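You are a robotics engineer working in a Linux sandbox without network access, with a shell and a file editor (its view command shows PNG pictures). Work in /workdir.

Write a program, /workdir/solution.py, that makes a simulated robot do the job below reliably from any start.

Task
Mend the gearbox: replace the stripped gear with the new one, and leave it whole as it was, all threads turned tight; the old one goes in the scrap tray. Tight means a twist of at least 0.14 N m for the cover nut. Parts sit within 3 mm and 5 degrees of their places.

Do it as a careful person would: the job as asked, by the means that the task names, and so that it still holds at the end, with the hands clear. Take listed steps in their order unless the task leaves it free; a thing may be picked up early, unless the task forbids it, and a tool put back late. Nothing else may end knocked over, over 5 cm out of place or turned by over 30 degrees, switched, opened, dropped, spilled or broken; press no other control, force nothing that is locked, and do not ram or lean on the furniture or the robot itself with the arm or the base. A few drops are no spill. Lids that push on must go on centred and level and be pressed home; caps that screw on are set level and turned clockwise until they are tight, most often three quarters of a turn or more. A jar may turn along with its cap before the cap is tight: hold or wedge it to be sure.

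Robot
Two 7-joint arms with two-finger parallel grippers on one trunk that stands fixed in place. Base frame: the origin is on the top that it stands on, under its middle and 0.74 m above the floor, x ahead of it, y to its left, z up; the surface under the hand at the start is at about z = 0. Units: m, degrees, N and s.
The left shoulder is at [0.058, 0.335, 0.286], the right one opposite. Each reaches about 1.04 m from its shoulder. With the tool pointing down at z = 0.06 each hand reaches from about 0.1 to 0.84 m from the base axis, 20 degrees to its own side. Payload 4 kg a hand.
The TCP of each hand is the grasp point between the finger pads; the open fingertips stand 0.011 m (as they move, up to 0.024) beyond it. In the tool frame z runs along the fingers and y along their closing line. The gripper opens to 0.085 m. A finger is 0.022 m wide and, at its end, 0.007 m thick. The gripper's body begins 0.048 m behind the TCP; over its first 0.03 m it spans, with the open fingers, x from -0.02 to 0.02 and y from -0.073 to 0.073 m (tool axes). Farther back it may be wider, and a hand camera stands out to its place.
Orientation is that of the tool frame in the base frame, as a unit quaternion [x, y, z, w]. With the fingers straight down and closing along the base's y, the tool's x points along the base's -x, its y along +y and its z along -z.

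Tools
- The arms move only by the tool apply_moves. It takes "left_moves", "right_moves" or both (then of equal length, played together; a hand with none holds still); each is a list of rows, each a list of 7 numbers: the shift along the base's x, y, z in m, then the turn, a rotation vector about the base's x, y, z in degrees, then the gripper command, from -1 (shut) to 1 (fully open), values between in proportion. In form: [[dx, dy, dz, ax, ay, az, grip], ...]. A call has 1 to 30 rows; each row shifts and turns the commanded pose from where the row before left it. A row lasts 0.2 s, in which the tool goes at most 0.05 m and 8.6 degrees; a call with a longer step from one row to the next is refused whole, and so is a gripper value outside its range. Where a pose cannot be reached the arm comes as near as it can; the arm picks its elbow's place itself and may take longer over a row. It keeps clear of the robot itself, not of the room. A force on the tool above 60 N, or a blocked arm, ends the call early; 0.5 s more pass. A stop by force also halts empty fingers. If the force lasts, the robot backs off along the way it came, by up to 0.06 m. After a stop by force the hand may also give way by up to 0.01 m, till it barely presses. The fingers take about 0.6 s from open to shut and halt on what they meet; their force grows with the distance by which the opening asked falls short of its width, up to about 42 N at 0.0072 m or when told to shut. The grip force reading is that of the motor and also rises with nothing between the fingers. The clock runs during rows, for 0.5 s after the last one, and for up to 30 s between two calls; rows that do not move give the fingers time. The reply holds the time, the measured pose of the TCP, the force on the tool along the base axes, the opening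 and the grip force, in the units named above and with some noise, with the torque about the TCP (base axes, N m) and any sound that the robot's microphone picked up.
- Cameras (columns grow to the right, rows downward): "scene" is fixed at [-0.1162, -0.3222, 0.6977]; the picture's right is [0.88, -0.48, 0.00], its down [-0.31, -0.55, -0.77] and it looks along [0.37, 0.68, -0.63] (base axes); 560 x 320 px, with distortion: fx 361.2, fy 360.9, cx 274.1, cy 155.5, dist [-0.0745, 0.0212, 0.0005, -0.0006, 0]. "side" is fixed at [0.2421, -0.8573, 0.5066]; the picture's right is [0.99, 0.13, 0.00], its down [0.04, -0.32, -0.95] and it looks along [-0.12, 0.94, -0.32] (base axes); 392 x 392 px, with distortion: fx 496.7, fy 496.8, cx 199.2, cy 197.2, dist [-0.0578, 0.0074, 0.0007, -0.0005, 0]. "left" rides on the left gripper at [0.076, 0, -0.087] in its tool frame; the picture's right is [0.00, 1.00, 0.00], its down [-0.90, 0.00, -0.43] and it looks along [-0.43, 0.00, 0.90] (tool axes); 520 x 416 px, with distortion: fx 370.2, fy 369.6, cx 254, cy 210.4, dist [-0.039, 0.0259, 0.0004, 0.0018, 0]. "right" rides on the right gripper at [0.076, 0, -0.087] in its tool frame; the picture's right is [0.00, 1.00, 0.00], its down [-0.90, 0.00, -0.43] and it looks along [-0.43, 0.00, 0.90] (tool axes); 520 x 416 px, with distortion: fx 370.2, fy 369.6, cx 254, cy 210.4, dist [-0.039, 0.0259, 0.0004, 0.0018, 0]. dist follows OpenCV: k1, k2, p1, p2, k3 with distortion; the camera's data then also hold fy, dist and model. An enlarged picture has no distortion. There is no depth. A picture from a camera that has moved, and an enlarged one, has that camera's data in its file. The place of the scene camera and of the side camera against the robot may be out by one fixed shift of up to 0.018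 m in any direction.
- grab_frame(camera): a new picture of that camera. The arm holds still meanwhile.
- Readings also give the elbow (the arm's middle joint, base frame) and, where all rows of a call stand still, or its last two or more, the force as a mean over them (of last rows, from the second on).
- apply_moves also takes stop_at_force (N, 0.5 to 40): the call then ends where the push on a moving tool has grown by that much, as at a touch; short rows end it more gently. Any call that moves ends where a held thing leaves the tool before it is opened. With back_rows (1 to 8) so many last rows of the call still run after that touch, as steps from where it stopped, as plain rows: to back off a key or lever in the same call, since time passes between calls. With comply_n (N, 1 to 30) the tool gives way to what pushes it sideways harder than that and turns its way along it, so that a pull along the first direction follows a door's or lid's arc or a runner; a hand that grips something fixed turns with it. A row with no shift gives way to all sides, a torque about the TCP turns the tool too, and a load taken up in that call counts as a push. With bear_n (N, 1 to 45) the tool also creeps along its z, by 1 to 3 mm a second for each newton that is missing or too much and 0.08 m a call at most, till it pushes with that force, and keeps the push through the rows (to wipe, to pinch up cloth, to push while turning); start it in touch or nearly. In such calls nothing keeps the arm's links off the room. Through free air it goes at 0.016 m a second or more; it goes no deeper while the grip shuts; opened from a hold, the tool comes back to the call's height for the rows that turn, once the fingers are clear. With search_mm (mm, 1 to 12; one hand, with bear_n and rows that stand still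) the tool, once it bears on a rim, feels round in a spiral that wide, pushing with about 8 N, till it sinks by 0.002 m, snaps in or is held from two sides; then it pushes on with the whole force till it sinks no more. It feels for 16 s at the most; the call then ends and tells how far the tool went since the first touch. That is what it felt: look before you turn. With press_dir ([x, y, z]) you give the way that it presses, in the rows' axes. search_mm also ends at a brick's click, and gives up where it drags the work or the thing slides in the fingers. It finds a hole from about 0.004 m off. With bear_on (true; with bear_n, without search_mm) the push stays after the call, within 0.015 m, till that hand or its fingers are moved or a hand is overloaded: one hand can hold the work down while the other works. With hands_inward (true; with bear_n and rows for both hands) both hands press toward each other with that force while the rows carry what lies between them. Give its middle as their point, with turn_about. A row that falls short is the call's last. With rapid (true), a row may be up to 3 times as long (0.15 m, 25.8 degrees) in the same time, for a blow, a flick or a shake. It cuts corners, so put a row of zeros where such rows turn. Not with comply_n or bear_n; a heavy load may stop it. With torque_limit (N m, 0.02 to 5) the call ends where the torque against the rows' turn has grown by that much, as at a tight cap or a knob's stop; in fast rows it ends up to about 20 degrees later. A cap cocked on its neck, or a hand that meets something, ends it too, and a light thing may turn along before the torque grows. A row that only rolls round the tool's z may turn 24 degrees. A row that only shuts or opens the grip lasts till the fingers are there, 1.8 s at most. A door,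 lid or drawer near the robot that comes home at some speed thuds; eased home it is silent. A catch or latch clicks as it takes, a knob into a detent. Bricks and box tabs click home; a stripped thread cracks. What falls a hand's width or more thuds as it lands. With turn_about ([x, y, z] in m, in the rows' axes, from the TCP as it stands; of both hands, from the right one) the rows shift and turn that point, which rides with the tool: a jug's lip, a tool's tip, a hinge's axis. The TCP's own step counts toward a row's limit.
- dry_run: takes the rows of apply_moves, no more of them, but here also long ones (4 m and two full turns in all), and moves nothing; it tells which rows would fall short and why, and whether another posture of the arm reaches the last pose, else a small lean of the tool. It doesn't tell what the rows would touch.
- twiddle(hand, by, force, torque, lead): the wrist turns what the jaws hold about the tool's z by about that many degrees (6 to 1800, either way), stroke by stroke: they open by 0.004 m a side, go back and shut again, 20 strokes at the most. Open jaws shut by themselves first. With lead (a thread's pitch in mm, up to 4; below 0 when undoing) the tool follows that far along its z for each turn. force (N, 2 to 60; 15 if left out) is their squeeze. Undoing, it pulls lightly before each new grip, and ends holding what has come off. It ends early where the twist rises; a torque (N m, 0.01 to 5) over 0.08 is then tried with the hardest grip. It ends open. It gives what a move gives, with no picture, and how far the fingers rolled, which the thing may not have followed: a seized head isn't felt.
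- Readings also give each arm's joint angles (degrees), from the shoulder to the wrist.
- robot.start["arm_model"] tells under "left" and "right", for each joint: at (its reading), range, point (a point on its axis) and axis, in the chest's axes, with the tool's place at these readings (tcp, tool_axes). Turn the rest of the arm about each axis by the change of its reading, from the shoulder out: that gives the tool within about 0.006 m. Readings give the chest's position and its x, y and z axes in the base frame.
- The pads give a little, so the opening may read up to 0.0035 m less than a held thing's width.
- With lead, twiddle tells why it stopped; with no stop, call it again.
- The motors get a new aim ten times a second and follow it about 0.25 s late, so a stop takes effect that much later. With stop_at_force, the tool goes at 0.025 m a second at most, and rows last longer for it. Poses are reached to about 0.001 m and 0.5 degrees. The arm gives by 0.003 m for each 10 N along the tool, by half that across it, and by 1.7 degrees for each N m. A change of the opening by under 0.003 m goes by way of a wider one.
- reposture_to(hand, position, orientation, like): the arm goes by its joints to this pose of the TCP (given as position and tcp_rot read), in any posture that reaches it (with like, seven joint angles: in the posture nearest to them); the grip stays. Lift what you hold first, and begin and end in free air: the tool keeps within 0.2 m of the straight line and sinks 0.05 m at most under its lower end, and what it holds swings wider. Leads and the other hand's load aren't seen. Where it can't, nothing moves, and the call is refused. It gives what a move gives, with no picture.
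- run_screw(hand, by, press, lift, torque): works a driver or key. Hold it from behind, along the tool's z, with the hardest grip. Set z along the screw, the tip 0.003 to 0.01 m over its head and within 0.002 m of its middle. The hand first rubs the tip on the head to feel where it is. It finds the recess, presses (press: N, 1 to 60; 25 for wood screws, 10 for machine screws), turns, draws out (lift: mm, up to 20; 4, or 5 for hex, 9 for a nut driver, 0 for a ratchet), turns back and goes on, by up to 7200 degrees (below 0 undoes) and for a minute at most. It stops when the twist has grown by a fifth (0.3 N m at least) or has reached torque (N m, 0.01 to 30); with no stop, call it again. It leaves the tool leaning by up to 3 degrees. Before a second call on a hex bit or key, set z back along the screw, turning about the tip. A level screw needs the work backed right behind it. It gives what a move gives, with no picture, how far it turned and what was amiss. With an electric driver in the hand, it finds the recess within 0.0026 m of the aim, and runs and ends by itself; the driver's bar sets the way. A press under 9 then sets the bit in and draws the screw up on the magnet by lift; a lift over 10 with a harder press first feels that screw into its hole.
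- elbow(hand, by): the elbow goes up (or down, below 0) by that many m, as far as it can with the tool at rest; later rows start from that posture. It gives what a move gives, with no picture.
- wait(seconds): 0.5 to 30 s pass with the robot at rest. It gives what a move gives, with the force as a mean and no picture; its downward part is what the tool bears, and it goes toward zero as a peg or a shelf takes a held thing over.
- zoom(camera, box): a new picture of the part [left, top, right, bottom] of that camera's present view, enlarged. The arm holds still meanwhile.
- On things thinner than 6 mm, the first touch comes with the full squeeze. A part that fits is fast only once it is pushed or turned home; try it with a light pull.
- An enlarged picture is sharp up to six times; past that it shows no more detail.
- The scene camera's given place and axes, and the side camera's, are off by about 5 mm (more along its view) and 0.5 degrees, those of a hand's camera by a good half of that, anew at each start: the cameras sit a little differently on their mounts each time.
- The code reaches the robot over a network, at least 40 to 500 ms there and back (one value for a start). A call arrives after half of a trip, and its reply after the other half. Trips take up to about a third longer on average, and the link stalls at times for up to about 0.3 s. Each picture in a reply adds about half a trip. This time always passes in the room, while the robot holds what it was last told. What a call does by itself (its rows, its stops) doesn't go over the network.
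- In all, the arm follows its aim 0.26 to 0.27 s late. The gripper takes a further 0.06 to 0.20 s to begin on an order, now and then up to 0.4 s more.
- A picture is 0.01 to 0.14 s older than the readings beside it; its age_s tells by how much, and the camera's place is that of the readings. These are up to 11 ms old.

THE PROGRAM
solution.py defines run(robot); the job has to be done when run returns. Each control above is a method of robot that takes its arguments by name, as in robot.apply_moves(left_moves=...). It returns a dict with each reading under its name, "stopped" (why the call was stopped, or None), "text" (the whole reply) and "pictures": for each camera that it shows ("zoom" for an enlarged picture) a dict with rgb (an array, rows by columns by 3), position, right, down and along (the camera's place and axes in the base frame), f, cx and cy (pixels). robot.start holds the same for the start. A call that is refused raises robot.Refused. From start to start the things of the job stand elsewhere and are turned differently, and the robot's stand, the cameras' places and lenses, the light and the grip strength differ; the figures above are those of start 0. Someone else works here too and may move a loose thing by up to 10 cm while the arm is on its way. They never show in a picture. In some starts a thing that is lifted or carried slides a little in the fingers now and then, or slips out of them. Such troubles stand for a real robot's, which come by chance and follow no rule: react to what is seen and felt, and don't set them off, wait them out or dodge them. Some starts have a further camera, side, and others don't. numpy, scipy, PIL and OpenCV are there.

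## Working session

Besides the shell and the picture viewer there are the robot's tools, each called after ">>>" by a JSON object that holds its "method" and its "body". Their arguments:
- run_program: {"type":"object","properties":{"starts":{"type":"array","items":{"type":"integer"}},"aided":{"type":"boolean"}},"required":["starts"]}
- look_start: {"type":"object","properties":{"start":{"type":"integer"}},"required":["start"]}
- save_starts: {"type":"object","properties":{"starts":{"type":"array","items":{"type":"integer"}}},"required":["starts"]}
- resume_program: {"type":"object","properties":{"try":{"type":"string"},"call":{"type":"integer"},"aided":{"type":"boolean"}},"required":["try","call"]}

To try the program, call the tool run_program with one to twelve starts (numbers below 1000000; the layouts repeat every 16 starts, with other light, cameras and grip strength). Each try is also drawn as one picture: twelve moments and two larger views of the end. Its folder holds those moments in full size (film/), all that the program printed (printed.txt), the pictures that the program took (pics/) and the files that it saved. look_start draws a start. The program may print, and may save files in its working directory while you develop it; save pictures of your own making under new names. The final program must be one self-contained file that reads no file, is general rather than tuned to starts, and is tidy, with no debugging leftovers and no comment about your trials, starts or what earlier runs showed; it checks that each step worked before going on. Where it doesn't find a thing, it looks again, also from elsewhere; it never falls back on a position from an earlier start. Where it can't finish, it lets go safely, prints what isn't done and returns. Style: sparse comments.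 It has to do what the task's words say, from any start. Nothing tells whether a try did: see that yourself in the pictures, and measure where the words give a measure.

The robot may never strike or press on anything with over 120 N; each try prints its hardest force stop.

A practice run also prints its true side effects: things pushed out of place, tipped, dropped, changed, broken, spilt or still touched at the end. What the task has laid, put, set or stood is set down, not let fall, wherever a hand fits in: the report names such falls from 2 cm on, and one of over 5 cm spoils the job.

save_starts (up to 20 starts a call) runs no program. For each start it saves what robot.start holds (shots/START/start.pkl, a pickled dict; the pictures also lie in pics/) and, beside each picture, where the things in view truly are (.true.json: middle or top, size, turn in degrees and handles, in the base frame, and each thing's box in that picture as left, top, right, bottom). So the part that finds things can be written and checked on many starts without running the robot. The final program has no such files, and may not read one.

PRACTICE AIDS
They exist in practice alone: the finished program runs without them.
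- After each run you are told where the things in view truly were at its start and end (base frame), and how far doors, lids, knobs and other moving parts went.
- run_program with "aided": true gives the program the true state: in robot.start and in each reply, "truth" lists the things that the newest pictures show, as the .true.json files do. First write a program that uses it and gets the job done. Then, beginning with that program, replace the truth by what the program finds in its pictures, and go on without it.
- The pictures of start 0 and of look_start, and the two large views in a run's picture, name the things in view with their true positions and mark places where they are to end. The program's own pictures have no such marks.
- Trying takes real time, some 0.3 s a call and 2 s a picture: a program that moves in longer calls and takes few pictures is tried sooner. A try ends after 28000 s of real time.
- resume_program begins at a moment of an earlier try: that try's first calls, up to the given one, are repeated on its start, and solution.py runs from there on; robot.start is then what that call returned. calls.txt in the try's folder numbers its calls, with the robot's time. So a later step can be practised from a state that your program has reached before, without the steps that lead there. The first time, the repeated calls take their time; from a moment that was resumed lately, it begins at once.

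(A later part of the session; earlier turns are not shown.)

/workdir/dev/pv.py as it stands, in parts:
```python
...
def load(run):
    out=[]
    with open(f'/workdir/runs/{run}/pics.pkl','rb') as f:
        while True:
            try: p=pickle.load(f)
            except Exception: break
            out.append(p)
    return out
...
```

```bash
cd /workdir; sed -n 1,420p src/d_job.py
```

```text
# The job

ORDER = (OLD_GEAR, NEW_GEAR, SPINDLE, COVER, NUT)
HUB = np.array([0.19, 0.12])
HEADROOM = 0.055  # over the bench; below it the hand feels its way
TOURS = (((0.22, 0.02, -180, 8), (0.22, 0.22, -180, 8), (0.22, 0.36, -190, 0), (0.2, 0.12, -255, 8), (0.2, 0.16, -105, 8)),
         ((0.1, 0.1, -100, 0), (0.3, 0.42, -130, 0), (0.24, 0.44, -200, -15), (0.3, 0.2, -200, -15),
          (0.14, 0.14, -270, 0), (0.24, -0.1, -200, 0)))


def strain(lean):
    return lean / 75 if lean > 0 else -lean / 48


class Job:
    def __init__(self, robot):
        self.arm = Arm(robot)
        self.sight = Sight(robot, self.arm)
        self.bare, self.box = np.zeros(Terrain.SHAPE, bool), None
        self.places, self.load, self.grasp = {}, None, None
        self.done, self.parked, self.missing = set(), {NEW_GEAR}, []
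        self.failed_grips, self.failed_spots = [], []

    # Finding a way

    def terrain(self, gripped=None):
        ground = Terrain(self.bare)
        ground.add(ground.within(np.zeros(2), 0.055), 0.13)
        if self.box is not None:
            housing = ground.inside(self.box, HOUSING_SIZE)
            ground.add(ground.inside(self.box, BASE_SIZE), 0.03)
            ground.add(housing, 0.042)
            ground.add(housing & ~ground.inside(self.box * Frame([-0.008, 0, 0]), (0.07, 0.045)), HOUSING_RIM)
            ground.add(ground.within(self.box([-0.036, -0.035, 0]), 0.01), 0.055)
            ground.add(ground.within(self.box(NUT.seat), 0.003), STUD_TOP)
        for part, frame in self.places.items():
            if part is TRAY:
                ground.add(ground.inside(frame, TRAY_SIZE), TRAY_FLOOR)
                ground.add(ground.inside(frame, TRAY_SIZE) & ~ground.inside(frame, TRAY_HOLLOW), TRAY_RIM)
            elif part is not self.load:
                for solid in part.shape:
                    if part is not gripped or np.ptp(solid.corners[:, 1]) > part.width + 0.002:
                        ground.add_solid(frame(solid.corners))
        return ground

    def admits(self, ground, pose, points):
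        """Whether the hand has room in this pose: the fingers barely, the rest with some to spare."""
        world, fingers = Frame.of_hand(pose)(points), points[:, 2] > -0.03
        return (ground.gap(world[fingers], 0.002) > 0.0003 and ground.gap(world[~fingers], 0.006) > 0.004
                and np.linalg.norm(world[:, :2] - self.arm.left_base, axis=1).min() > 0.046)

    def body(self):
        points = hand_points(self.arm.width)
        return points if self.load is None else np.vstack([points, self.grasp(self.load.points)])

    def route(self, ground, goal, then):
        """Poses that lead up, across and down towards the goal, clear of all things and within reach."""
        here, body = self.arm.pose, self.body()
        there = Frame.of_hand(goal)(body)
        if ground.gap(there, 0.004) < 0.003:
            return None
        above = goal + RISE * max(0.0, HEADROOM - there[:, 2].min())
        hub_before, hub_after = np.r_[HUB, 0, here[3:]], np.r_[HUB, 0, goal[3:]]
        ways = ([], [np.r_[goal[:3], here[3:]]], [np.r_[here[:3], goal[3:]]], [hub_after], [hub_before],
                [hub_before, np.r_[HUB, 0, here[3], 0, 0], np.r_[HUB, 0, goal[3], 0, 0], hub_after])
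        routes = []
        for rank, way in enumerate(ways):
            legs = np.array([here, *way, goal]) * (1 - RISE)
            samples = np.vstack([np.linspace(a, b, 2 + int(np.abs((b - a) / [0.008, 0.008, 1, 6, 6, 6]).max()))
                                 for a, b in zip(legs, legs[1:])])
            swept = np.vstack([Frame.of_hand(sample)(body) for sample in samples])
            level = max(here[2], above[2], 0.007 - ground.gap(swept, 0.006), HEADROOM - swept[:, 2].min())
            routes.append((level + 0.003 * rank, [*(legs + level * RISE), above]))
        for _, poses in sorted(routes, key=lambda route: route[0]):
            if self.arm.reaches([*poses, goal, *then]):
                return poses
        return None

    def go(self, goal, then=(), ground=None):
        """Goes to the pose if it and those that follow can be reached."""
        arm, goal = self.arm, np.array(goal, float)
        poses = self.route(ground or self.terrain(), goal, then)
        if poses is None:
            return False
        stopped = arm.follow(poses, 0.03 if self.load is None else 0.02)
        if not stopped and poses[-1][2] > goal[2] + 0.001:
            stopped = arm.follow([goal], 0.005, stop_at_force=4)
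        self.check_load()
        if stopped or distance(arm.frame.p, goal[:3]) > 0.015:
            raise Trouble("the hand was stopped on its way")
        return True

    def make_room(self, point):
        if distance(point[:2], self.arm.left_base) < 0.22:
            self.arm.left_away(point)

    # Finding things

    def load_pieces(self):
        return [] if self.load is None else [self.grasp(solid.corners) for solid in self.load.shape]

    def tour(self, poses):
        TR.tag = 'tour'
        return self.sight.views([self.sight.snap(load=self.load_pieces()) for pose in poses if self.go(pose)])

    def overview(self, stations):
        height = 0.29 if self.load is None else 0.34
        return self.tour([(x, y, height, yaw, lean, 0) for x, y, yaw, lean in stations])

    def circle(self, point, gap, half=None):
        """Views of the point from up to three sides."""
        shots, taken, ground = [], [], self.terrain()
        yaws = sorted(range(-270, 1, 45), key=lambda yaw: abs(yaw - self.arm.pose[3]))
        for spread, lean in ((80, 0), (80, -25), (40, 0), (40, 25), (40, -25)):
            for yaw in yaws:
                pose = np.r_[point - attitude(yaw, lean) @ [0.03, 0, gap], yaw, lean, 0]
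                if len(shots) < 3 and all(abs(yaw - other) > spread for other in taken) and self.go(pose, ground=ground):
                    taken.append(yaw)
                    shots.append(self.sight.snap(point if half else None, half, self.load_pieces()))
                    yield shots[-1]

    def spots(self, part, upright):
        """Where the first solid of a thing could be."""
        height = part.shape[0].corners[:, 2].mean()
        grid = block((-0.08, 0.46), (-0.25, 0.62), (height, height) if upright else (0.005, 0.085), 0.005)
        ground = Terrain(self.bare)
        plausible = ground.gap(grid[:, None] * [1, 1, 0], 0.0) > -0.15
        return grid[plausible & (self.terrain().gap(grid[:, None], 0.02) < 0.06)]

    def inspect(self, part, guess):
        """Measures from close by a thing in any position; gives its frame and score."""
        self.places[part], load, found = guess, self.load_pieces(), []
        point, gap = guess(part.middle), 0.1 if self.load is None else 0.15
        self.make_room(point)
        TR.tag = 'inspect ' + part.name
        if next(self.circle(point, gap), None) is not None:
            self.sight.await_rest(part, guess, load)
            views = self.sight.views(list(self.circle(point, gap, part.radius + 0.03)))
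            self.bare |= self.sight.bare_bench(views)
            height = part.shape[0].corners[:, 2].mean()
            heights = (height, height) if part is TRAY else (max(0.004, point[2] - 0.035), point[2] + 0.035)
            spots = block(*zip(point[:2] - 0.05, point[:2] + 0.05), heights, 0.004)
            found = self.sight.search(part, views, spots, 3, part is TRAY)
        del self.places[part]
        note('inspect', part.name, [('%.2f %.2f' % item[1:], ERR(part, item[0])) for item in found])
        return found[0][:2] if found else (guess, 0.0)

    def find(self, part):
        note('== find', part.name)
        if self.load is None:
            self.arm.grip(0.085)
        last = self.places.pop(part, None)
        best, score = last, 0.0
        for stations, enough in ((None, 0.5), (TOURS[0], 0.48), (TOURS[1], 0.44), (TOURS[0], 0.38)):
            if stations is not None:
                views = self.overview(stations)
            elif last is not None:
                TR.tag = 'around ' + part.name
                views = self.sight.views(list(self.circle(last.p * [1, 1, 0], 0.21)))
            else:
                continue
            self.bare |= self.sight.bare_bench(views)
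            guesses = self.sight.search(part, views, self.spots(part, part is TRAY), 6, part is TRAY, (0.008, 0.005, 0.003))
            note('guesses', [('%.2f %.2f' % item[1:], ERR(part, item[0])) for item in guesses[:4]])
            for guess, outline, colour in guesses[:2]:
                if score < enough and outline * colour > 0.04:
                    best, score = max((best, score), self.inspect(part, guess), key=lambda fit: fit[1])
            if score >= enough:
                return self.register(part, best)
        raise Stuck(f"the {part.name} is nowhere to be seen")

    def register(self, part, frame):
        for floor in (0.0, TRAY_FLOOR, *[COVER.seat[2]] * (part is COVER)):
            if frame.tilt < 4 and abs(frame.p[2] - floor) < 0.002:
                frame = Frame.upright([*(frame(part.middle) - part.middle)[:2], floor], frame.heading)
        footprint = Terrain(np.ones(Terrain.SHAPE, bool))
        for solid in part.shape:
            footprint.add_solid(frame(solid.corners))
        self.bare |= cv2.dilate(np.uint8(footprint.height > 0), disc(2)) > 0
        self.places[part] = frame
        if part in self.missing:
            self.missing.remove(part)
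        self.review(part)

    def review(self, part):
        if part in ORDER and part is not NUT:
            (self.done.add if self.is_home(part) else self.done.discard)(part)

    def miss(self, part):
        if part not in self.missing:
            self.missing.append(part)

    def is_seated(self, part):
        off = (self.box * Frame(part.seat)).inverse() * self.places[part]
        if part is COVER:
            return off.tilt < 3 and distance(off(SPINDLE.seat), SPINDLE.seat) < 0.0022 and distance(off(NUT.seat), NUT.seat) < 0.0022
        if part is NUT:
            return off.tilt < 12 and np.linalg.norm(off.p[:2]) < 0.003 and -0.003 < off.p[2] < 0.011
        return off.tilt < 8 and np.linalg.norm(off.p) < 0.0025

    def is_home(self, part):
        if part is not OLD_GEAR:
            return self.is_seated(part)
        middle = self.places[TRAY].inverse()(self.places[part](part.middle))
        return bool((np.abs(middle) < [TRAY_HOLLOW[0] / 2, TRAY_HOLLOW[1] / 2, 0.033]).all())

    def look(self, part):
        """Updates the place of a thing under the hand; false if it is not there."""
        TR.tag = 'look ' + part.name
        pinned = part in (OLD_GEAR, NEW_GEAR, SPINDLE) and self.is_seated(part)
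        guess = Frame(self.box(part.seat), self.places[part].R) if pinned else self.places[part]
        seen = self.sight.look(part, guess, pinned, self.load_pieces())
        if seen is None:
            self.miss(part)
        else:
            self.places[part] = seen
        return seen is not None

    def calibrate(self):
        """Measures the gearbox from all sides, and with it how the camera sits on its mount."""
        self.make_room(self.box(NUT.seat))
        TR.tag = 'box'
        stations = ((-90, 0, 0.14), (-135, 0, 0.12), (-180, 20, 0.19), (-225, -15, 0.13), (-270, 0, 0.14))
        views = self.sight.views([self.sight.snap(self.box([0.005, 0, 0.06]), 0.06) for yaw, lean, z in stations
                                  if self.go((*self.box.p[:2], z, yaw, lean, 0))])
        if len(views) < 3:
            return False
        self.box, score = align(GEARBOX.shape, self.box, views, [0.01, 0.01, 0, 0, 0, 0.1],
                                (0.008, 0.005, 0.003, 0.002, 0.0012), [0.003, 0.003, 0.004, 0.006, 0.006, 0.006])
        note('calibrated', len(views), score, self.box.p, self.box.heading, self.sight.mount)
        if score < 0.45:
            self.sight.mount[:] = 0
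        return score >= 0.45

    def survey(self):
        self.arm.left_away(HUB + [0, 0.12])
        views = []
        for stations in (*TOURS, TOURS[0]):
            views += self.overview(stations)
            self.bare = self.sight.bare_bench(views)
            for frame, _, _ in self.sight.search(GEARBOX, views, self.spots(GEARBOX, True), 6, True, (0.008, 0.005, 0.003))[:1]:
                self.box = frame
                self.bare |= Terrain.inside(frame, BASE_SIZE)
                self.places = {part: frame * Frame(part.seat) for part in (OLD_GEAR, SPINDLE, COVER, NUT)}
                if self.calibrate():
                    return self.chart(views)
            self.box, self.places = None, {}
        raise Stuck("the gearbox is nowhere to be seen")

    def chart(self, views):
        self.bare = self.sight.bare_bench(views) | Terrain.inside(self.box, np.add(BASE_SIZE, 0.008))
        self.places = {part: self.box * Frame(part.seat) for part in self.places}
        for part in (TRAY, NEW_GEAR):
            for view in views:
                view.maps.clear()
            found = self.sight.search(part, views, self.spots(part, True), 6, True, (0.008, 0.005, 0.003, 0.002))
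            note('chart', part.name, [('%.2f %.2f' % item[1:], ERR(part, item[0])) for item in found[:2]])
            if found and found[0][1] > 0.3 and found[0][2] > 0.35:
                self.register(part, found[0][0])
            else:
                self.miss(part)

    # Picking up

    def grips(self, part):
        """Attitudes of the hand that close square across the part, the handiest first."""
        frame, now = self.places[part], self.arm.pose[3]
        axis, options = frame.R[:, 2], []
        first = frame.heading if part is COVER else bearing(axis[1], axis[0]) if frame.tilt > 8 else self.box.heading
        step = 180 if part is COVER else 15
        for yaw in np.arange((first + 290) % step - 290, 80, step):
            across = turn([0, 0, -yaw]) @ axis
            roll = wrap(bearing(across[1], across[2]), 180)
            if abs(roll) > 25:
                continue
            along = attitude(yaw, 0, roll).T @ -axis
            straight = bearing(along[0], along[2])
            for lean in (straight + np.arange(-25, 26, 12.5) if frame.tilt < 8 else np.arange(-35, 66, 10)):
                slant = wrap(lean - straight)
                ends = [1.5 * strain(slant) if frame.tilt < 60 else strain(slant)]
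                ends += [strain(wrap(slant + side * rest)) + 0.1 for rest in part.rests[1:] for side in (-1, 1)
                         if rest < frame.tilt - 40]
                cost = max(strain(lean), min(ends)) + abs(roll) / 60 + (abs(yaw - now) + abs(yaw + 240) / 2) / 2000
                cost += 0.4 * (part is COVER and abs(wrap(yaw - frame.heading)) > 90)
                cost += sum(p is part and abs(yaw - y) < 25 and abs(lean - l) < 15 for p, y, l in self.failed_grips)
                options.append((cost, yaw, lean, roll))
        return [option[1:] for option in sorted(options)]

    def grip_pose(self, part, frame, angles, offset=0.0, depth=None):
        pad = [offset, 0, tip_reach(part.width) - (depth or part.depth)]
        return np.r_[frame(part.contact * UP) - attitude(*angles) @ pad, angles]

    def approach(self, part):
        """Brings the open hand over the part; gives that pose and the one in which to close."""
        frame, ground, around = self.places[part], self.terrain(), self.terrain(part)
        opened = hand_points(part.opening)
        fingers, tries = np.vstack([opened, hand_points(part.width)]), 0
        for angles in self.grips(part):
            corner = -0.0065 * np.sign(angles[1])
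            pads = ((0, part.depth), (0, 0.005), (corner / 2, 0.005), (corner, 0.0045)) if frame.tilt > 20 else ((0, part.depth),)
            poses = [self.grip_pose(part, frame, angles, *pad) for pad in pads]
            pose = next((pose for pose in poses if self.admits(around, pose, fingers)), None)
            if pose is None:
                continue
            hover = pose - np.r_[0.03 * attitude(*angles)[:, 2], 0, 0, 0]
            hover += RISE * np.clip(0.006 - ground.gap(Frame.of_hand(hover)(opened), 0.004), 0, 0.04)
            if all(self.admits(around, between, opened) for between in np.linspace(hover, pose, 8)):
                if self.go(hover, [pose], ground):
                    return hover, pose
                tries += 1
                if tries > 30:
                    break
        self.miss(part)
        raise NoWay(f"the {part.name} is out of reach")

    def take_hold(self, part, frame):
        """Notes the part as held; the pads have centred and squared it."""
        held = self.arm.frame.inverse() * frame
        R = turn([0, -bearing(held.R[0, 2], -held.R[2, 2]), 0]) @ DOWN
        if part is COVER and held.R[1, 1] < 0:
            R = R @ turn([0, 0, 180])
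        self.load, self.grasp = part, Frame(held(part.contact * UP) * [1, 0, 1] - part.contact * R[:, 2], R)
        self.done.discard(part)
        self.parked.discard(part)

    def pick(self, part):
        arm = self.arm
        note('== pick', part.name)
        arm.grip(part.opening)
        for _ in range(4):
            planned = self.places[part]
            self.make_room(planned.p)
            hover, pose = self.approach(part)
            if not self.look(part):
                raise Trouble(f"the {part.name} is not where it was")
            seen = self.places[part]
            if np.linalg.norm(seen(part.corners) - planned(part.corners), axis=1).max() < 0.005:
                break
        else:
            self.miss(part)
            raise Trouble(f"the {part.name} keeps moving")
        hover, pose = (arm.pose_of(seen * planned.inverse() * Frame.of_hand(old)) for old in (hover, pose))
        arm.follow([hover])
        arm.settle(hover, 0.001)
        touched = arm.follow([pose], 0.005, stop_at_force=4)
        if not touched:
            arm.settle(pose)
        if distance(arm.frame.p, pose[:3]) < 0.0035:
            arm.grip(0.0)
            if abs(arm.width - part.width) < 0.003:
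                self.take_hold(part, seen)
                TR.tag = 'held ' + part.name
                self.grasp = self.sight.held(part, self.grasp, False)
                return self.draw(0.038 if seen.p[2] > 0.015 else 0.01)
            arm.grip(part.opening)
        self.failed_grips.append((part, *pose[3:5]))
        arm.follow([hover], 0.01)
        raise Trouble(f"no hold on the {part.name}")

    def check_load(self):
        part = self.load
        if part is not None and self.arm.width < part.width - 0.004:
            self.places[part], self.load = self.arm.frame * self.grasp, None
            self.miss(part)
            raise Trouble(f"the {part.name} has slipped out")

    def draw(self, by):
        stopped = self.arm.shift(by * UP, 0.004, stop_at_force=10)
        self.check_load()
        if stopped:
            self.arm.play([self.arm.row()] * 5, comply_n=1)
            if self.arm.shift(by * UP, 0.003, stop_at_force=15, comply_n=2):
                self.check_load()
                raise Trouble(f"the {self.load.name} sticks")

    # Putting down

    @property
    def slant(self):
        """The hand's lean that holds the load upright."""
        return bearing(self.grasp.R[0, 2], -self.grasp.R[2, 2])

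    def hold_pose(self, point, yaw, tilt=0.0):
        """The pose that puts the load at the point; the cover is kept square to the yaw."""
        angles = [yaw, wrap(self.slant + tilt), 0.0]
        if self.load is COVER:
            angles[0] -= wrap(Frame(R=attitude(0, self.slant) @ self.grasp.R).heading, 180)
        pose = np.r_[point - attitude(*angles) @ self.grasp.p, angles]
        return pose + RISE * max(0.0, 0.0008 - Frame.of_hand(pose)(hand_points(self.load.width))[:, 2].min())

    def ways_to(self, point):
        now = self.arm.pose[3]
        if self.load is COVER:
            yaws = np.arange(-720, 361, 360) + self.box.heading + 180 * (self.grasp.R[1, 1] < 0)
        else:
            yaws = np.arange(-720, 361, 15) + self.box.heading
        return [(point, yaw, 0) for yaw in sorted(yaws[(yaws > -292) & (yaws < 80)], key=lambda yaw: abs(yaw - now) + abs(yaw + 240) / 2)]

    def free_spots(self):
        """Ways to set the load down on the bench, upright if it can be and else as it would lie."""
        part, ground = self.load, self.terrain()
        for other, frame in self.places.items():
            if other is TRAY:
                ground.add(ground.inside(frame, TRAY_SIZE), TRAY_RIM)
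            elif other is not part and other in (NEW_GEAR, NUT):
                ground.add(ground.within(frame(other.middle), other.radius + 0.008), 0.05)
        for point in self.failed_spots:
            ground.add(ground.within(point, 0.035), 0.05)
        grid = block((0.0, 0.34), (-0.14, 0.48), (0, 0), 0.01)
        for rest in part.rests:
            options, tried = [], []
            for tilt in {rest, -rest}:
                if strain(wrap(self.slant + tilt)) > 1.15:
                    continue
                for yaw in range(-270, -89 if abs(self.slant) < 30 else 61, 15 if part is COVER else 30):
                    R = attitude(yaw, self.slant + tilt) @ self.grasp.R
                    origin = -(part.corners @ R.T)[:, 2].min() * UP if rest else np.zeros(3)
                    hand = Frame.of_hand(self.hold_pose(origin, yaw, tilt))
```

```bash
cd /workdir; sed -n 421,900p src/d_job.py; cat dev/trace.py dev/trace2.py
```

```text
                    thing = (hand * self.grasp)(part.points)
                    near = grid[ground.gap(grid[:, None] + thing, 0.008) > -0.002]
                    points = np.vstack([hand(hand_points(part.opening + 0.01)), thing]) + 0.003 * UP
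                    room = sum(ground.gap(near[:, None] + points, margin) > 0 for margin in (0.006, 0.012, 0.018, 0.024))
                    cost = np.linalg.norm(near - self.box.p, axis=1) - 0.03 * room + abs(yaw - self.arm.pose[3]) * 0.0003
                    cost += 2 * np.maximum(0, 0.2 - np.linalg.norm(near[:, :2] - self.arm.left_base, axis=1))
                    options += [(c, yaw, tilt, *spot) for c, spot in zip(cost[room > 0], near[room > 0] + origin)]
            for _, yaw, tilt, *point in sorted(options):
                if all(distance(point, other) > 0.03 or abs(yaw - other_yaw) > 30 for other, other_yaw in tried):
                    tried.append((point, yaw))
                    yield np.array(point), yaw, tilt
                    if len(tried) > 20:
                        break

    def bring(self, ways, above):
        """Carries the load over the first of the places that can be reached, and checks how it sits in the fingers."""
        part, ground = self.load, self.terrain()
        fingers = np.vstack([hand_points(part.opening), hand_points(part.width)])
        for way in ways:
            pose = self.hold_pose(*way)
            hover = pose + above * RISE
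            hover += RISE * np.clip(0.006 - ground.gap(Frame.of_hand(hover)(self.body()), 0.004), 0, 0.04)
            if self.admits(ground, pose, fingers) and self.go(hover, [pose], ground):
                TR.tag = 'held ' + part.name
                self.grasp = self.sight.held(part, self.grasp, True)
                return way
        raise NoWay(f"there is no way to put the {part.name} down")

    def lower(self, way, entry):
        """Lowers the load till it rests, letting it find its guide; true if it got all the way down."""
        arm, goal = self.arm, self.hold_pose(*way)
        mouth = goal + (entry + 0.003) * RISE

        def short():
            self.check_load()
            return arm.pose[2] - goal[2]

        if not arm.follow([mouth], 0.005, stop_at_force=4):
            arm.settle(mouth, 0.0004)
            arm.shift(-(short() + 0.003) * UP, 0.002, stop_at_force=3)
        if entry:
            arm.play([arm.row()] * 12, bear_n=5, comply_n=1.5, press_dir=[0, 0, -1])
            if 0.002 < short() < entry + 0.002:
                note('SEARCH', 1000 * short())
                arm.play([arm.row()] * 2, bear_n=8, search_mm=4, press_dir=[0, 0, -1])
        note('short', 1000 * short())
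        return abs(short()) < (0.002 if entry else 0.0035)

    def release(self):
        part, arm = self.load, self.arm
        frame = arm.frame * self.grasp
        arm.grip(part.opening)
        self.load = None
        self.register(part, frame)
        arm.shift(0.03 * UP)
        if self.look(part):
            self.review(part)

    def set_down(self):
        part = self.load
        note('== set down', part.name)
        way = self.bring(self.free_spots(), 0.05)
        if not self.lower(way, 0):
            self.arm.shift(0.03 * UP)
            before, self.grasp = self.grasp, self.sight.held(part, self.grasp, True)
            if distance(before.p, self.grasp.p) < 0.002 or not self.lower(way, 0):
                self.failed_spots.append(way[0])
                raise Trouble(f"the {part.name} does not come down to the bench")
        self.release()
        if way[2]:
            self.miss(part)

    def put_in(self, host, offset, entry):
        """Puts the load in the tray or in the parked cover, wherever that is by now."""
        note('== put in', host.name)
        for _ in range(4):
            point = self.places[host](offset)
            self.make_room(point)
            way = self.bring(self.ways_to(point), 0.045)
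            if not self.look(host):
                raise Trouble(f"the {host.name} is not where it was")
            way = (self.places[host](offset), *way[1:])
            if distance(point, way[0]) < 0.005:
                self.arm.follow([self.hold_pose(*way) + 0.03 * RISE], 0.01)
                if self.lower(way, entry):
                    return self.release()
                self.draw(0.02)
        raise NoWay(f"the {self.load.name} does not go into the {host.name}")

    def seat(self):
        """Puts the load in its place in the gearbox, and keeps hold of it."""
        part, arm = self.load, self.arm
        note('== seat', part.name)
        point = self.box([*part.seat[:2], STUD_TOP - part.entry] if part is NUT else part.seat)
        self.make_room(self.box(NUT.seat))
        for _ in range(3):
            way = self.bring(self.ways_to(point), 0.016 if part is NUT else 0.045)
            if part is COVER:
                top = self.places[SPINDLE](0.059 * UP) - self.box(SPINDLE.seat)
                over_spindle = self.hold_pose(point + top * [1, 1, 0] + 0.036 * UP, way[1])
                arm.follow([over_spindle])
                arm.settle(over_spindle)
                arm.shift(-0.012 * UP, 0.002, stop_at_force=3)
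            if self.lower(way, part.entry):
                return way
            self.draw(max(0.005, self.hold_pose(*way)[2] + 0.04 - arm.pose[2]))
        if part is not NEW_GEAR:
            self.done.discard(ORDER[ORDER.index(part) - 1])
        raise Trouble(f"the {part.name} does not go home")

    # The nut

    def nut_pose(self, foot, yaw):
        """The fingers stay well above the cover, lest they drag it round."""
        return self.grip_pose(NUT, Frame([*self.box(NUT.seat)[:2], foot + 0.002]), (yaw, 0, 0))

    def reach_nut(self, foot):
        """Brings the open fingers round the nut on its stud; gives the yaws between which they can turn it."""
        arm = self.arm
        self.make_room(self.box(NUT.seat))
        arm.grip(NUT.opening)
        if distance(arm.frame.p, self.nut_pose(foot, 0)[:3]) > 0.006:
            if not any(self.go(self.nut_pose(foot + 0.026, yaw), [self.nut_pose(foot, yaw)]) for yaw in (-210, -180, -240, -135)):
                raise NoWay("the nut is out of reach")
            pose = self.nut_pose(foot, arm.pose[3])
            arm.settle(pose + 0.026 * RISE, 0.001)
            if arm.follow([pose], 0.005, stop_at_force=4):
                self.miss(NUT)
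                raise Trouble("the fingers met something beside the nut")
        now = arm.pose[3]
        low, high = (next((yaw for yaw in yaws if arm.reaches([self.nut_pose(foot, yaw)])), now)
                     for yaws in (range(-285, int(now), 15), range(max(-90, int(now)), int(now), -15)))
        if high - low < 45:
            raise NoWay("there is no room to turn the nut")
        note('span', low, high)
        return low, min(high, low + 192)

    def regrip_nut(self, foot, yaw):
        arm, goal = self.arm, self.nut_pose(foot, yaw)
        arm.set_opening(NUT.opening)
        arm.play([arm.row(), arm.row(goal[:3] - arm.frame.p), *arm.stroke(yaw - arm.pose[3], 0, 24)])
        arm.settle(goal, 0.0009)
        arm.grip(0.0)
        if abs(arm.width - NUT.width) > 0.003:
            arm.grip(NUT.opening)
            self.miss(NUT)
            raise Trouble("no hold on the nut")

    def unscrew(self):
        note('== unscrew')
        arm, foot = self.arm, self.places[NUT].p[2]
        self.done.discard(NUT)
        low, high = self.reach_nut(foot)
        rise = (high - low) / 360 * PITCH
        for turned in np.arange(0, 3600, high - low):
            self.regrip_nut(foot, low)
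            arm.play(arm.stroke(high - low, rise, 24 if turned else 8))
            foot = min(foot + rise, STUD_TOP - NUT.entry)
            self.places[NUT] = self.box * Frame([*NUT.seat[:2], foot])
            gripped = arm.frame
            if not arm.shift(0.005 * UP, 0.001, stop_at_force=4) or arm.width < NUT.width - 0.004:
                note('turned', turned + high - low)
                self.take_hold(NUT, arm.frame * gripped.inverse() * self.places[NUT])
                return self.draw(0.005)
        raise Trouble("the nut does not come off")

    def run_down(self, low, high):
        """Screws the nut on till it meets the cover."""
        arm, foot, jams = self.arm, self.places[NUT].p[2], 0
        turned = 0.0
        while turned < 3600 and jams < 3:
            self.regrip_nut(foot, high)
            if turned < 350 and foot > NUT.seat[2] + 0.004:
                stopped = arm.play(arm.stroke(low - high, 0, 8), bear_n=4, comply_n=2)
            else:
                stopped = arm.play(arm.stroke(low - high, (low - high) / 360 * PITCH, 12), torque_limit=0.08)
            angle = max(high - arm.pose[3], 10)
            turned, foot = turned + angle, max(foot - angle / 360 * PITCH, NUT.seat[2])
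            self.places[NUT] = self.box * Frame([*NUT.seat[:2], foot])
            if stopped:
                if self.nut_gap() < 0.002:
                    return True
                jams += 1
        return False

    def nut_gap(self):
        TR.tag = 'gap nut'
        seat = self.box * Frame(NUT.seat)
        views = self.sight.close_up(NUT, seat, 0.015)
        fits = [align(NUT.shape, seat * Frame(gap * UP), views, [0.0002, 0.0002, 0.004, 0, 0, 0], Sight.FINE[1:])
                for gap in (0, 0.003, 0.006)]
        frame, score = max(fits, key=lambda fit: fit[1])
        note('nut gap', 1000 * (frame.p[2] - seat.p[2]), '%.2f' % score, ERR(NUT, frame))
        return frame.p[2] - seat.p[2] if score > 0.4 else math.inf

    def tighten(self):
        note('== tighten')
        arm = self.arm
        low, high = self.reach_nut(self.places[NUT].p[2])
        if not self.run_down(low, high):
            self.unscrew()
            raise Trouble("the nut does not run down its thread")
        # A weak grip slips on the knurl and takes more strokes to draw the nut tight.
        note('== slip')
        strokes, firm = int(np.clip(round(12 - arm.reply["right_grasp_force"] / 4), 2, 9)), 0
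        for _ in range(strokes):
            self.regrip_nut(NUT.seat[2], min(high, (low + high) / 2 + 30))
            firm += bool(arm.play(arm.stroke(-min(60, high - low), 0, 2), torque_limit=0.25))
            note('twist', arm.reply["right_moment"][2])
            if firm == 2:
                break
        arm.grip(NUT.opening)
        arm.shift(0.045 * UP)
        arm.grip(0.085)

    def check_closed(self):
        if not any(self.go((*self.box.p[:2], 0.13, yaw, 0, 0)) for yaw in (-270, -225, -180)):
            raise NoWay("the gearbox cannot be looked at")
        if not self.look(COVER) or not self.is_seated(COVER):
            self.done.discard(COVER)
            raise Trouble("the cover has shifted under the nut")
        if self.nut_gap() > 0.0025:
            self.miss(NUT)
            raise Trouble("the nut is not down on the cover")

    # The course of the job

    def take(self, part):
        if self.load not in (None, part):
            self.park(self.load)
        if self.load is None:
            if part is NUT and self.is_seated(NUT):
                self.unscrew()
            else:
                self.pick(part)

    def park(self, part):
        self.take(part)
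        try:
            if part is SPINDLE and COVER in self.parked and self.places[COVER].tilt < 3:
                self.put_in(COVER, (NUT.seat[0], 0, 0.001), SPINDLE.entry)
        except NoWay:
            pass
        if self.load is not None:
            self.set_down()
        self.parked.add(part)

    def install(self, part):
        if part is not NUT or self.load is not None or not self.is_seated(NUT):
            self.take(part)
            if abs(self.slant) > 27:
                return self.park(part)
            try:
                if part is OLD_GEAR:
                    return self.put_in(TRAY, TRAY_FLOOR * UP, 0)
                way = self.seat()
            except NoWay:
                self.park(part)
                raise
            if part is not NUT:
                return self.release()
            self.load, self.places[NUT] = None, Frame(way[0])
        self.tighten()
        self.check_closed()
        self.done.add(NUT)

    def step(self):
        if TRAY not in self.places and TRAY not in self.missing:
            return self.survey()
        if self.missing:
            return self.find(self.missing[0])
        wanted = next(part for part in ORDER if part not in self.done)
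        for part in reversed(ORDER[max(ORDER.index(wanted) + 1, 2):]):
            if part not in self.parked:
                return self.park(part)
        self.install(wanted)

    def back_off(self):
        """After a failed step: up and away, with whatever is still in the fingers."""
        if self.load is None and self.arm.width > 0.004:
            self.arm.grip(max(self.arm.width + 0.008, 0.0425 * (self.arm.command + 1)))
        if self.arm.pose[2] < 0.14:
            self.arm.shift(0.035 * UP, 0.005, stop_at_force=10)

    def work(self):
        troubles = 0
        for _ in range(60):
            if len(self.done) == len(ORDER) and not self.missing:
                return
            try:
                self.check_load()
                self.step()
            except Trouble as trouble:
                print(f"{trouble}.".capitalize()); note('TROUBLE', trouble)
                self.back_off()
                troubles += 1
                if troubles > 14:
                    break
        raise Stuck("too much has gone wrong")

    def leave(self):
        """Sets down what is still held and takes the hand clear."""
        for _ in range(3):
            try:
                self.check_load()
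                if self.load is not None:
                    self.set_down()
            except Trouble:
                self.back_off()
        if self.load is not None:
            self.arm.shift(-min(self.arm.pose[2], 0.3) * UP, 0.004, stop_at_force=3)
            self.arm.grip(self.load.opening)
        self.arm.shift(max(0.0, 0.22 - self.arm.pose[2]) * UP, 0.02)
        self.arm.grip(0.085)


def run(robot):
    job = Job(robot)
    try:
        job.work()
        print("The gearbox is mended.")
    except (Stuck, robot.Refused) as reason:
        print(f"Not finished: {reason}. Not in place: {', '.join(part.name for part in ORDER if part not in job.done)}.")
    job.leave()


import pickle, time, traceback
NAMES = {'cover nut': 'nut', 'gear cover': 'cover', 'clutch spindle': 'spindle', 'stripped gear': 'stripped gear', 'new gear': 'new gear', 'scrap tray': 'tray'}
class Traced:
    def __init__(self, robot):
        self._r = robot; self.start = robot.start; self.Refused = robot.Refused; self.truth = {}; self.n = 0
        self.f = open('log.txt', 'w'); self.pf = open('pics.pkl', 'wb'); self.shown = {}; self.tag = ''; self.last = robot.start
        self._upd(robot.start)
    def _upd(self, r):
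        t = r.get('truth') or []
        for x in (t['things'] if isinstance(t, dict) else t):
            if 'centre' in x: self.truth[NAMES.get(x['name'], x['name'])] = x
    def note(self, *a):
        self.f.write('# ' + ' '.join(str(np.round(x, 4).tolist()) if isinstance(x, (np.ndarray, float)) else str(x) for x in a) + '\n'); self.f.flush()
    def __getattr__(self, name):
        fn = getattr(self._r, name)
        def call(**k):
            self.n += 1
            try: r = fn(**k)
            except self.Refused as e:
                self.f.write('%d %s REFUSED %s\n' % (self.n, name, str(e)[:200])); raise
            self._upd(r)
            if name == 'dry_run':
                self.f.write('%d dry %s\n' % (self.n, 'no %d: ' % len(k['right_moves']) + r['text'].replace('\n', ' | ')[:300] if 'fall short' in r['text'] else 'ok')); return r
            if name in ('grab_frame', 'zoom'):
                p = dict(r['pictures']['zoom' if name == 'zoom' else k['camera']]); p['png'] = cv2.imencode('.png', p.pop('rgb'))[1]
                p.update(n=self.n, tag=self.tag, cam=k['camera'], truth=dict(self.truth), tcp=self.last['right_position'], quat=self.last['right_tcp_rot'], w=self.last['right_grip_width'])
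                pickle.dump(p, self.pf); self.pf.flush(); self.f.write('%d pic %s\n' % (self.n, self.tag)); return r
            self.last = r
            R = Rotation.from_quat(r['right_tcp_rot']).as_matrix(); g = r['right_joint angles'][6] - 100
            ch = ''
            for n_, x in self.truth.items():
                v = (x['centre'], x['yaw'], x['tilt'])
                if self.shown.get(n_) != v:
                    self.shown[n_] = v; ch += ' %s%s y%.0f t%.0f' % (n_[:5], [round(c * 1000) for c in x['centre']], x['yaw'], x['tilt'])
            extra = ' | '.join(x for x in r['text'].split('\n') if x.strip() and not x.startswith(('left_', 'right_', 'chest', 'time_s', 'truth', 'right joints', 'left joints')))
            self.f.write('%d %s t%.1f [%.1f %.1f %.1f] y%.1f l%.1f F%s M%s w%.1f g%.0f %s%s %s\n' % (self.n, name[:3] + (str(len(k['right_moves'])) if 'right_moves' in k else ''), r['time_s'], *[c * 1000 for c in r['right_position']],
                g + wrap(math.degrees(math.atan2(-R[0, 1], R[1, 1])) - g), math.degrees(math.atan2(R[2, 0], -R[2, 2])), r['right_contact_force'], r['right_moment'], r['right_grip_width'] * 1000, r['right_grasp_force'],
                ','.join('%s=%s' % (a[:4], b) for a, b in k.items() if a not in ('right_moves', 'hand', 'position', 'orientation', 'like')), ch, extra[:260])); self.f.flush()
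            return r
        return call

_run = run
def run(robot):
    global TR
    TR = Traced(robot); t0 = time.time()
    try: _run(TR)
    except Exception:
        TR.note(traceback.format_exc()); print(traceback.format_exc()[-900:])
    print('sim %.0f s, real %.0f s, %d calls' % (TR.last['time_s'], time.time() - t0, TR.n))
def note(*a): TR.note(*a)


def ERR(part, frame):
    x = TR.truth.get(NAMES.get(part.name, part.name))
    if x is None: return 'at %s t%.0f h%.1f' % (np.round(1000 * frame(part.middle), 1).tolist(), frame.tilt, frame.heading)
    h = part.corners[:, 2].max()
    return 'err %s t%.0f/%.0f' % (np.round(1000 * (frame([0, 0, h / 2]) - x['centre']), 1).tolist(), frame.tilt, x['tilt'])
```

```bash
cd /workdir; ls runs | tail -5; grep -c dry runs/031_start*/log.txt; grep -h "dry no" runs/031_start*/log.txt | sed -E 's/^[0-9]+ dry no [0-9]+: //; s/[0-9.]+/N/g' | sort | uniq -c | sort -rn | head -20 | cut -c1-330
```

```text
030_start15
030_start3
030_start7
031_start0
031_start5
runs/031_start0/log.txt:1263
runs/031_start5/log.txt:179
    293 right hand would fall short: row N, N, N (row N: joint N at its end (N is at the shoulder); short by N m and N degrees; no clear posture reaches the last pose from here; it does with the tool turned by [N, N, N] degrees about the base axes)
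    203 right hand would fall short: row N, N (row N: joint N at its end (N is at the shoulder); short by N m and N degrees; no clear posture reaches the last pose from here; it does with the tool turned by [N, N, N] degrees about the base axes)
    117 right hand would fall short: row N (row N: joint N at its end (N is at the shoulder); short by N m and N degrees; no clear posture reaches the last pose from here; it does with the tool turned by [N, N, N] degrees about the base axes)
     88 right hand would fall short: row N, N, N, N (row N: joint N at its end (N is at the shoulder); short by N m and N degrees; no clear posture reaches the last pose from here; it does with the tool turned by [N, N, N] degrees about the base axes)
     82 right hand would fall short: row N, N (row N: joint N at its end (N is at the shoulder); short by N m and N degrees; no clear posture reaches the last pose from here)
     60 right hand would fall short: row N, N, N (row N: joint N at its end (N is at the shoulder); short by N m and N degrees; no clear posture reaches the last pose from here)
     54 right hand would fall short: row N, N, N, N, N (row N: joint N at its end (N is at the shoulder); short by N m and N degrees; no clear posture reaches the last pose from here; it does with the tool turned by [N, N, N] degrees about the base axes)
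     45 right hand would fall short: row N, N, N, N (row N: joint N at its end (N is at the shoulder); short by N m and N degrees; no clear posture reaches the last pose from here)
     44 right hand would fall short: row N, N (row N: the arm would meet the other arm; short by N m and N degrees; no clear posture reaches the last pose from here; it does with the tool turned by [N, N, N] degrees about the base axes)
     29 right hand would fall short: row N, N, N (row N: joint N at its end (N is at the shoulder); short by N m and N degrees; no clear posture reaches the last pose from here; it does with the tool turned by [N, -N, N] degrees about the base axes)
     29 right hand would fall short: row N (row N: the arm would meet the other arm; short by N m and N degrees; no clear posture reaches the last pose from here; it does with the tool turned by [N, N, N] degrees about the base axes)
     25 right hand would fall short: row N, N (row N: the arm would meet the other arm; short by N m and N degrees; no clear posture reaches the last pose from here)
     23 right hand would fall short: row N, N, N, N, N, N (row N: joint N at its end (N is at the shoulder); short by N m and N degrees; no clear posture reaches the last pose from here; it does with the tool turned by [N, N, N] degrees about the base axes)
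     21 right hand would fall short: row N, N (row N: joint N at its end (N is at the shoulder); short by N m and N degrees; no clear posture reaches the last pose from here; it does with the tool turned by [N, -N, N] degrees about the base axes)
     19 right hand would fall short: row N (row N: the arm would meet the other arm; short by N m and N degrees; no clear posture reaches the last pose from here)
     17 right hand would fall short: row N (row N: joint N at its end (N is at the shoulder); short by N m and N degrees; no clear posture reaches the last pose from here)
     15 right hand would fall short: row N, N, N, N, N (row N: joint N at its end (N is at the shoulder); short by N m and N degrees; no clear posture reaches the last pose from here)
     11 right hand would fall short: row N, N, N (row N: joint N at its end (N is at the shoulder); short by N m and N degrees; no clear posture reaches the last pose from here; it does with the tool turned by [N, N, -N] degrees about the base axes)
      9 right hand would fall short: row N, N, N, N, N, N (row N: joint N at its end (N is at the shoulder); short by N m and N degrees; no clear posture reaches the last pose from here)
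      9 right hand would fall short: row N, N (row N: joint N at its end (N is at the shoulder); short by N m and N degrees; no clear posture reaches the last pose from here; it does with the tool turned by [N, N, -N] degrees about the base axes)
```

```bash
cd /workdir; grep -n "out of reach\|fall\|short of\|meet" runs/031_start*/log.txt | grep -v " dry " | cut -c1-420 | head -14; python3 - <<'E'
import pickle,glob
s=pickle.load(open(sorted(glob.glob('shots/*/start.pkl'))[0],'rb'))
m=s['arm_model']['right']
for k,v in m.items(): print(k,v)
print(s['chest position'], s['right_position'], s['right_joint angles'])
E
```

```text
runs/031_start0/log.txt:410:# TROUBLE the new gear is out of reach
runs/031_start0/log.txt:791:# TROUBLE the new gear is out of reach
runs/031_start0/log.txt:1007:964 app30 t403.8 [255.5 335.4 177.5] y-183.0 l-13.2 F[0.5, -0.6, 0.9] M[-0.06, 0.02, 0.01] w85.4 g0  gearb[393, 154, 133] y-90 t0 right hand out of reach, approached as far as the arm can: row 29 (row 29: joint 4 at its end (1 is at the shoulder); short by 0.008 m and 4.0 degrees)
runs/031_start5/log.txt:63:58 app7 t73.1 [159.6 277.3 91.0] y-266.4 l0.2 F[0.0, -0.6, 0.1] M[-0.01, -0.02, -0.01] w27.8 g0  right hand out of reach, approached as far as the arm can: row 7 (row 7: the arm would meet the robot's body; short by 0.0 m and 4.0 degrees)
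runs/031_start5/log.txt:65:60 app5 t76.1 [160.3 277.6 91.2] y-151.0 l0.1 F[0.9, 2.0, -0.2] M[-0.01, -0.13, 0.03] w19.8 g40  nut[160, 277, 70] y144 t0 right hand out of reach, approached as far as the arm can: row 5 (row 5: the arm would meet the robot's body; short by 0.0 m and 5.0 degrees)
runs/031_start5/log.txt:143:132 app13 t121.8 [163.6 254.0 174.8] y-111.4 l-6.0 F[0.0, 0.8, -0.3] M[0.01, 0.0, -0.02] w84.9 g0  right hand out of reach, approached as far as the arm can: row 5 (row 5: the arm would meet the other arm; short by 0.003 m and 8.0 degrees)
runs/031_start5/log.txt:282:264 app6 t208.2 [158.4 277.6 93.0] y-188.6 l-0.1 F[0.7, -0.2, -0.6] M[0.02, -0.01, 0.02] w28.2 g0  right hand out of reach, approached as far as the arm can: row 4 (row 4: the arm would meet the robot's body; short by 0.0 m and 14.0 degrees)
runs/031_start5/log.txt:285:267 app4 t212.2 [159.9 277.5 92.9] y-151.3 l-0.1 F[0.4, 0.7, -1.8] M[-0.01, -0.02, -0.04] w20.0 g41  nut[160, 277, 71] y-45 t0 right hand out of reach, approached as far as the arm can: row 3 (row 3: the arm would meet the robot's body; short by 0.001 m and 19.0 degrees)
runs/031_start5/log.txt:301:283 app4 t234.5 [160.0 277.1 94.2] y-231.2 l-0.1 F[2.7, 1.0, 1.4] M[-0.05, -0.01, 0.01] w19.8 g41  nut[160, 277, 72] y114 t0 right hand out of reach, approached as far as the arm can: row 1 (row 1: the arm would meet the robot's body; short by 0.0 m and 10.0 degrees)
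runs/031_start5/log.txt:305:287 app4 t239.4 [159.8 277.4 93.9] y-231.8 l0.1 F[2.8, 1.8, 0.4] M[0.01, 0.06, 0.01] w20.1 g41  nut[160, 277, 72] y122 t0 right hand out of reach, approached as far as the arm can: row 1 (row 1: the arm would meet the robot's body; short by 0.0 m and 10.0 degrees)
runs/031_start5/log.txt:311:293 app6 t247.9 [158.5 277.0 94.5] y-189.6 l-0.1 F[-0.7, 0.6, -0.5] M[0.01, 0.0, 0.0] w28.2 g0  right hand out of reach, approached as far as the arm can: row 4 (row 4: the arm would meet the robot's body; short by 0.0 m and 13.0 degrees)
runs/031_start5/log.txt:314:296 app4 t251.1 [160.1 277.4 94.2] y-151.2 l0.1 F[0.8, 2.7, -0.8] M[0.0, -0.08, 0.02] w19.9 g41  nut[160, 277, 72] y-125 t0 right hand out of reach, approached as far as the arm can: row 3 (row 3: the arm would meet the robot's body; short by 0.001 m and 18.0 degrees)
runs/031_start5/log.txt:324:306 app6 t266.6 [158.4 277.1 95.3] y-225.2 l-0.1 F[0.3, 0.0, -0.7] M[0.04, 0.03, -0.01] w27.5 g0  right hand out of reach, approached as far as the arm can: row 6 (row 6: the arm would meet the robot's body; short by 0.0 m and 15.0 degrees)
runs/031_start5/log.txt:352:334 app6 t307.7 [158.8 277.6 96.2] y-224.4 l0.0 F[0.1, 0.3, -0.5] M[-0.02, -0.04, -0.03] w28.3 g0  right hand out of reach, approached as far as the arm can: row 6 (row 6: the arm would meet the robot's body; short by 0.0 m and 16.0 degrees)
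at [48.69, 27.08, -1.63, 82.67, 0.79, 70.27, 129.62]
range [[-175.0, 175.0], [-126.0, 126.0], [-175.0, 175.0], [2.0, 145.0], [-175.0, 175.0], [-117.0, 117.0], [-175.0, 175.0]]
point [[0.06, -0.33, -0.1283], [0.064, -0.3335, 0.0], [0.132, -0.2658, 0.1874], [0.1904, -0.1898, 0.3748], [0.3105, -0.0346, 0.3045], [0.3739, 0.0424, 0.2687], [0.3738, 0.0425, 0.1012]]
axis [[0.0, 0.0, 1.0], [-0.7511, 0.6601, 0.0], [-0.3005, -0.3419, -0.8904], [-0.7675, 0.6409, 0.0129], [-0.5999, -0.7253, 0.3377], [-0.7706, 0.6374, -0.0001], [0.0, 0.0001, 1.0]]
slides [False, False, False, False, False, False, False]
tcp [0.3738, 0.0425, -0.0408]
tool_axes [[-1.0, -0.0005, 0.0], [-0.0005, 1.0, -0.0001], [0.0, -0.0001, -1.0]]
[-0.0003, 0.0002, 0.2859] [0.3737, 0.0426, 0.245] [48.7, 27.1, -1.6, 82.7, 0.8, 70.3, 129.6]
```

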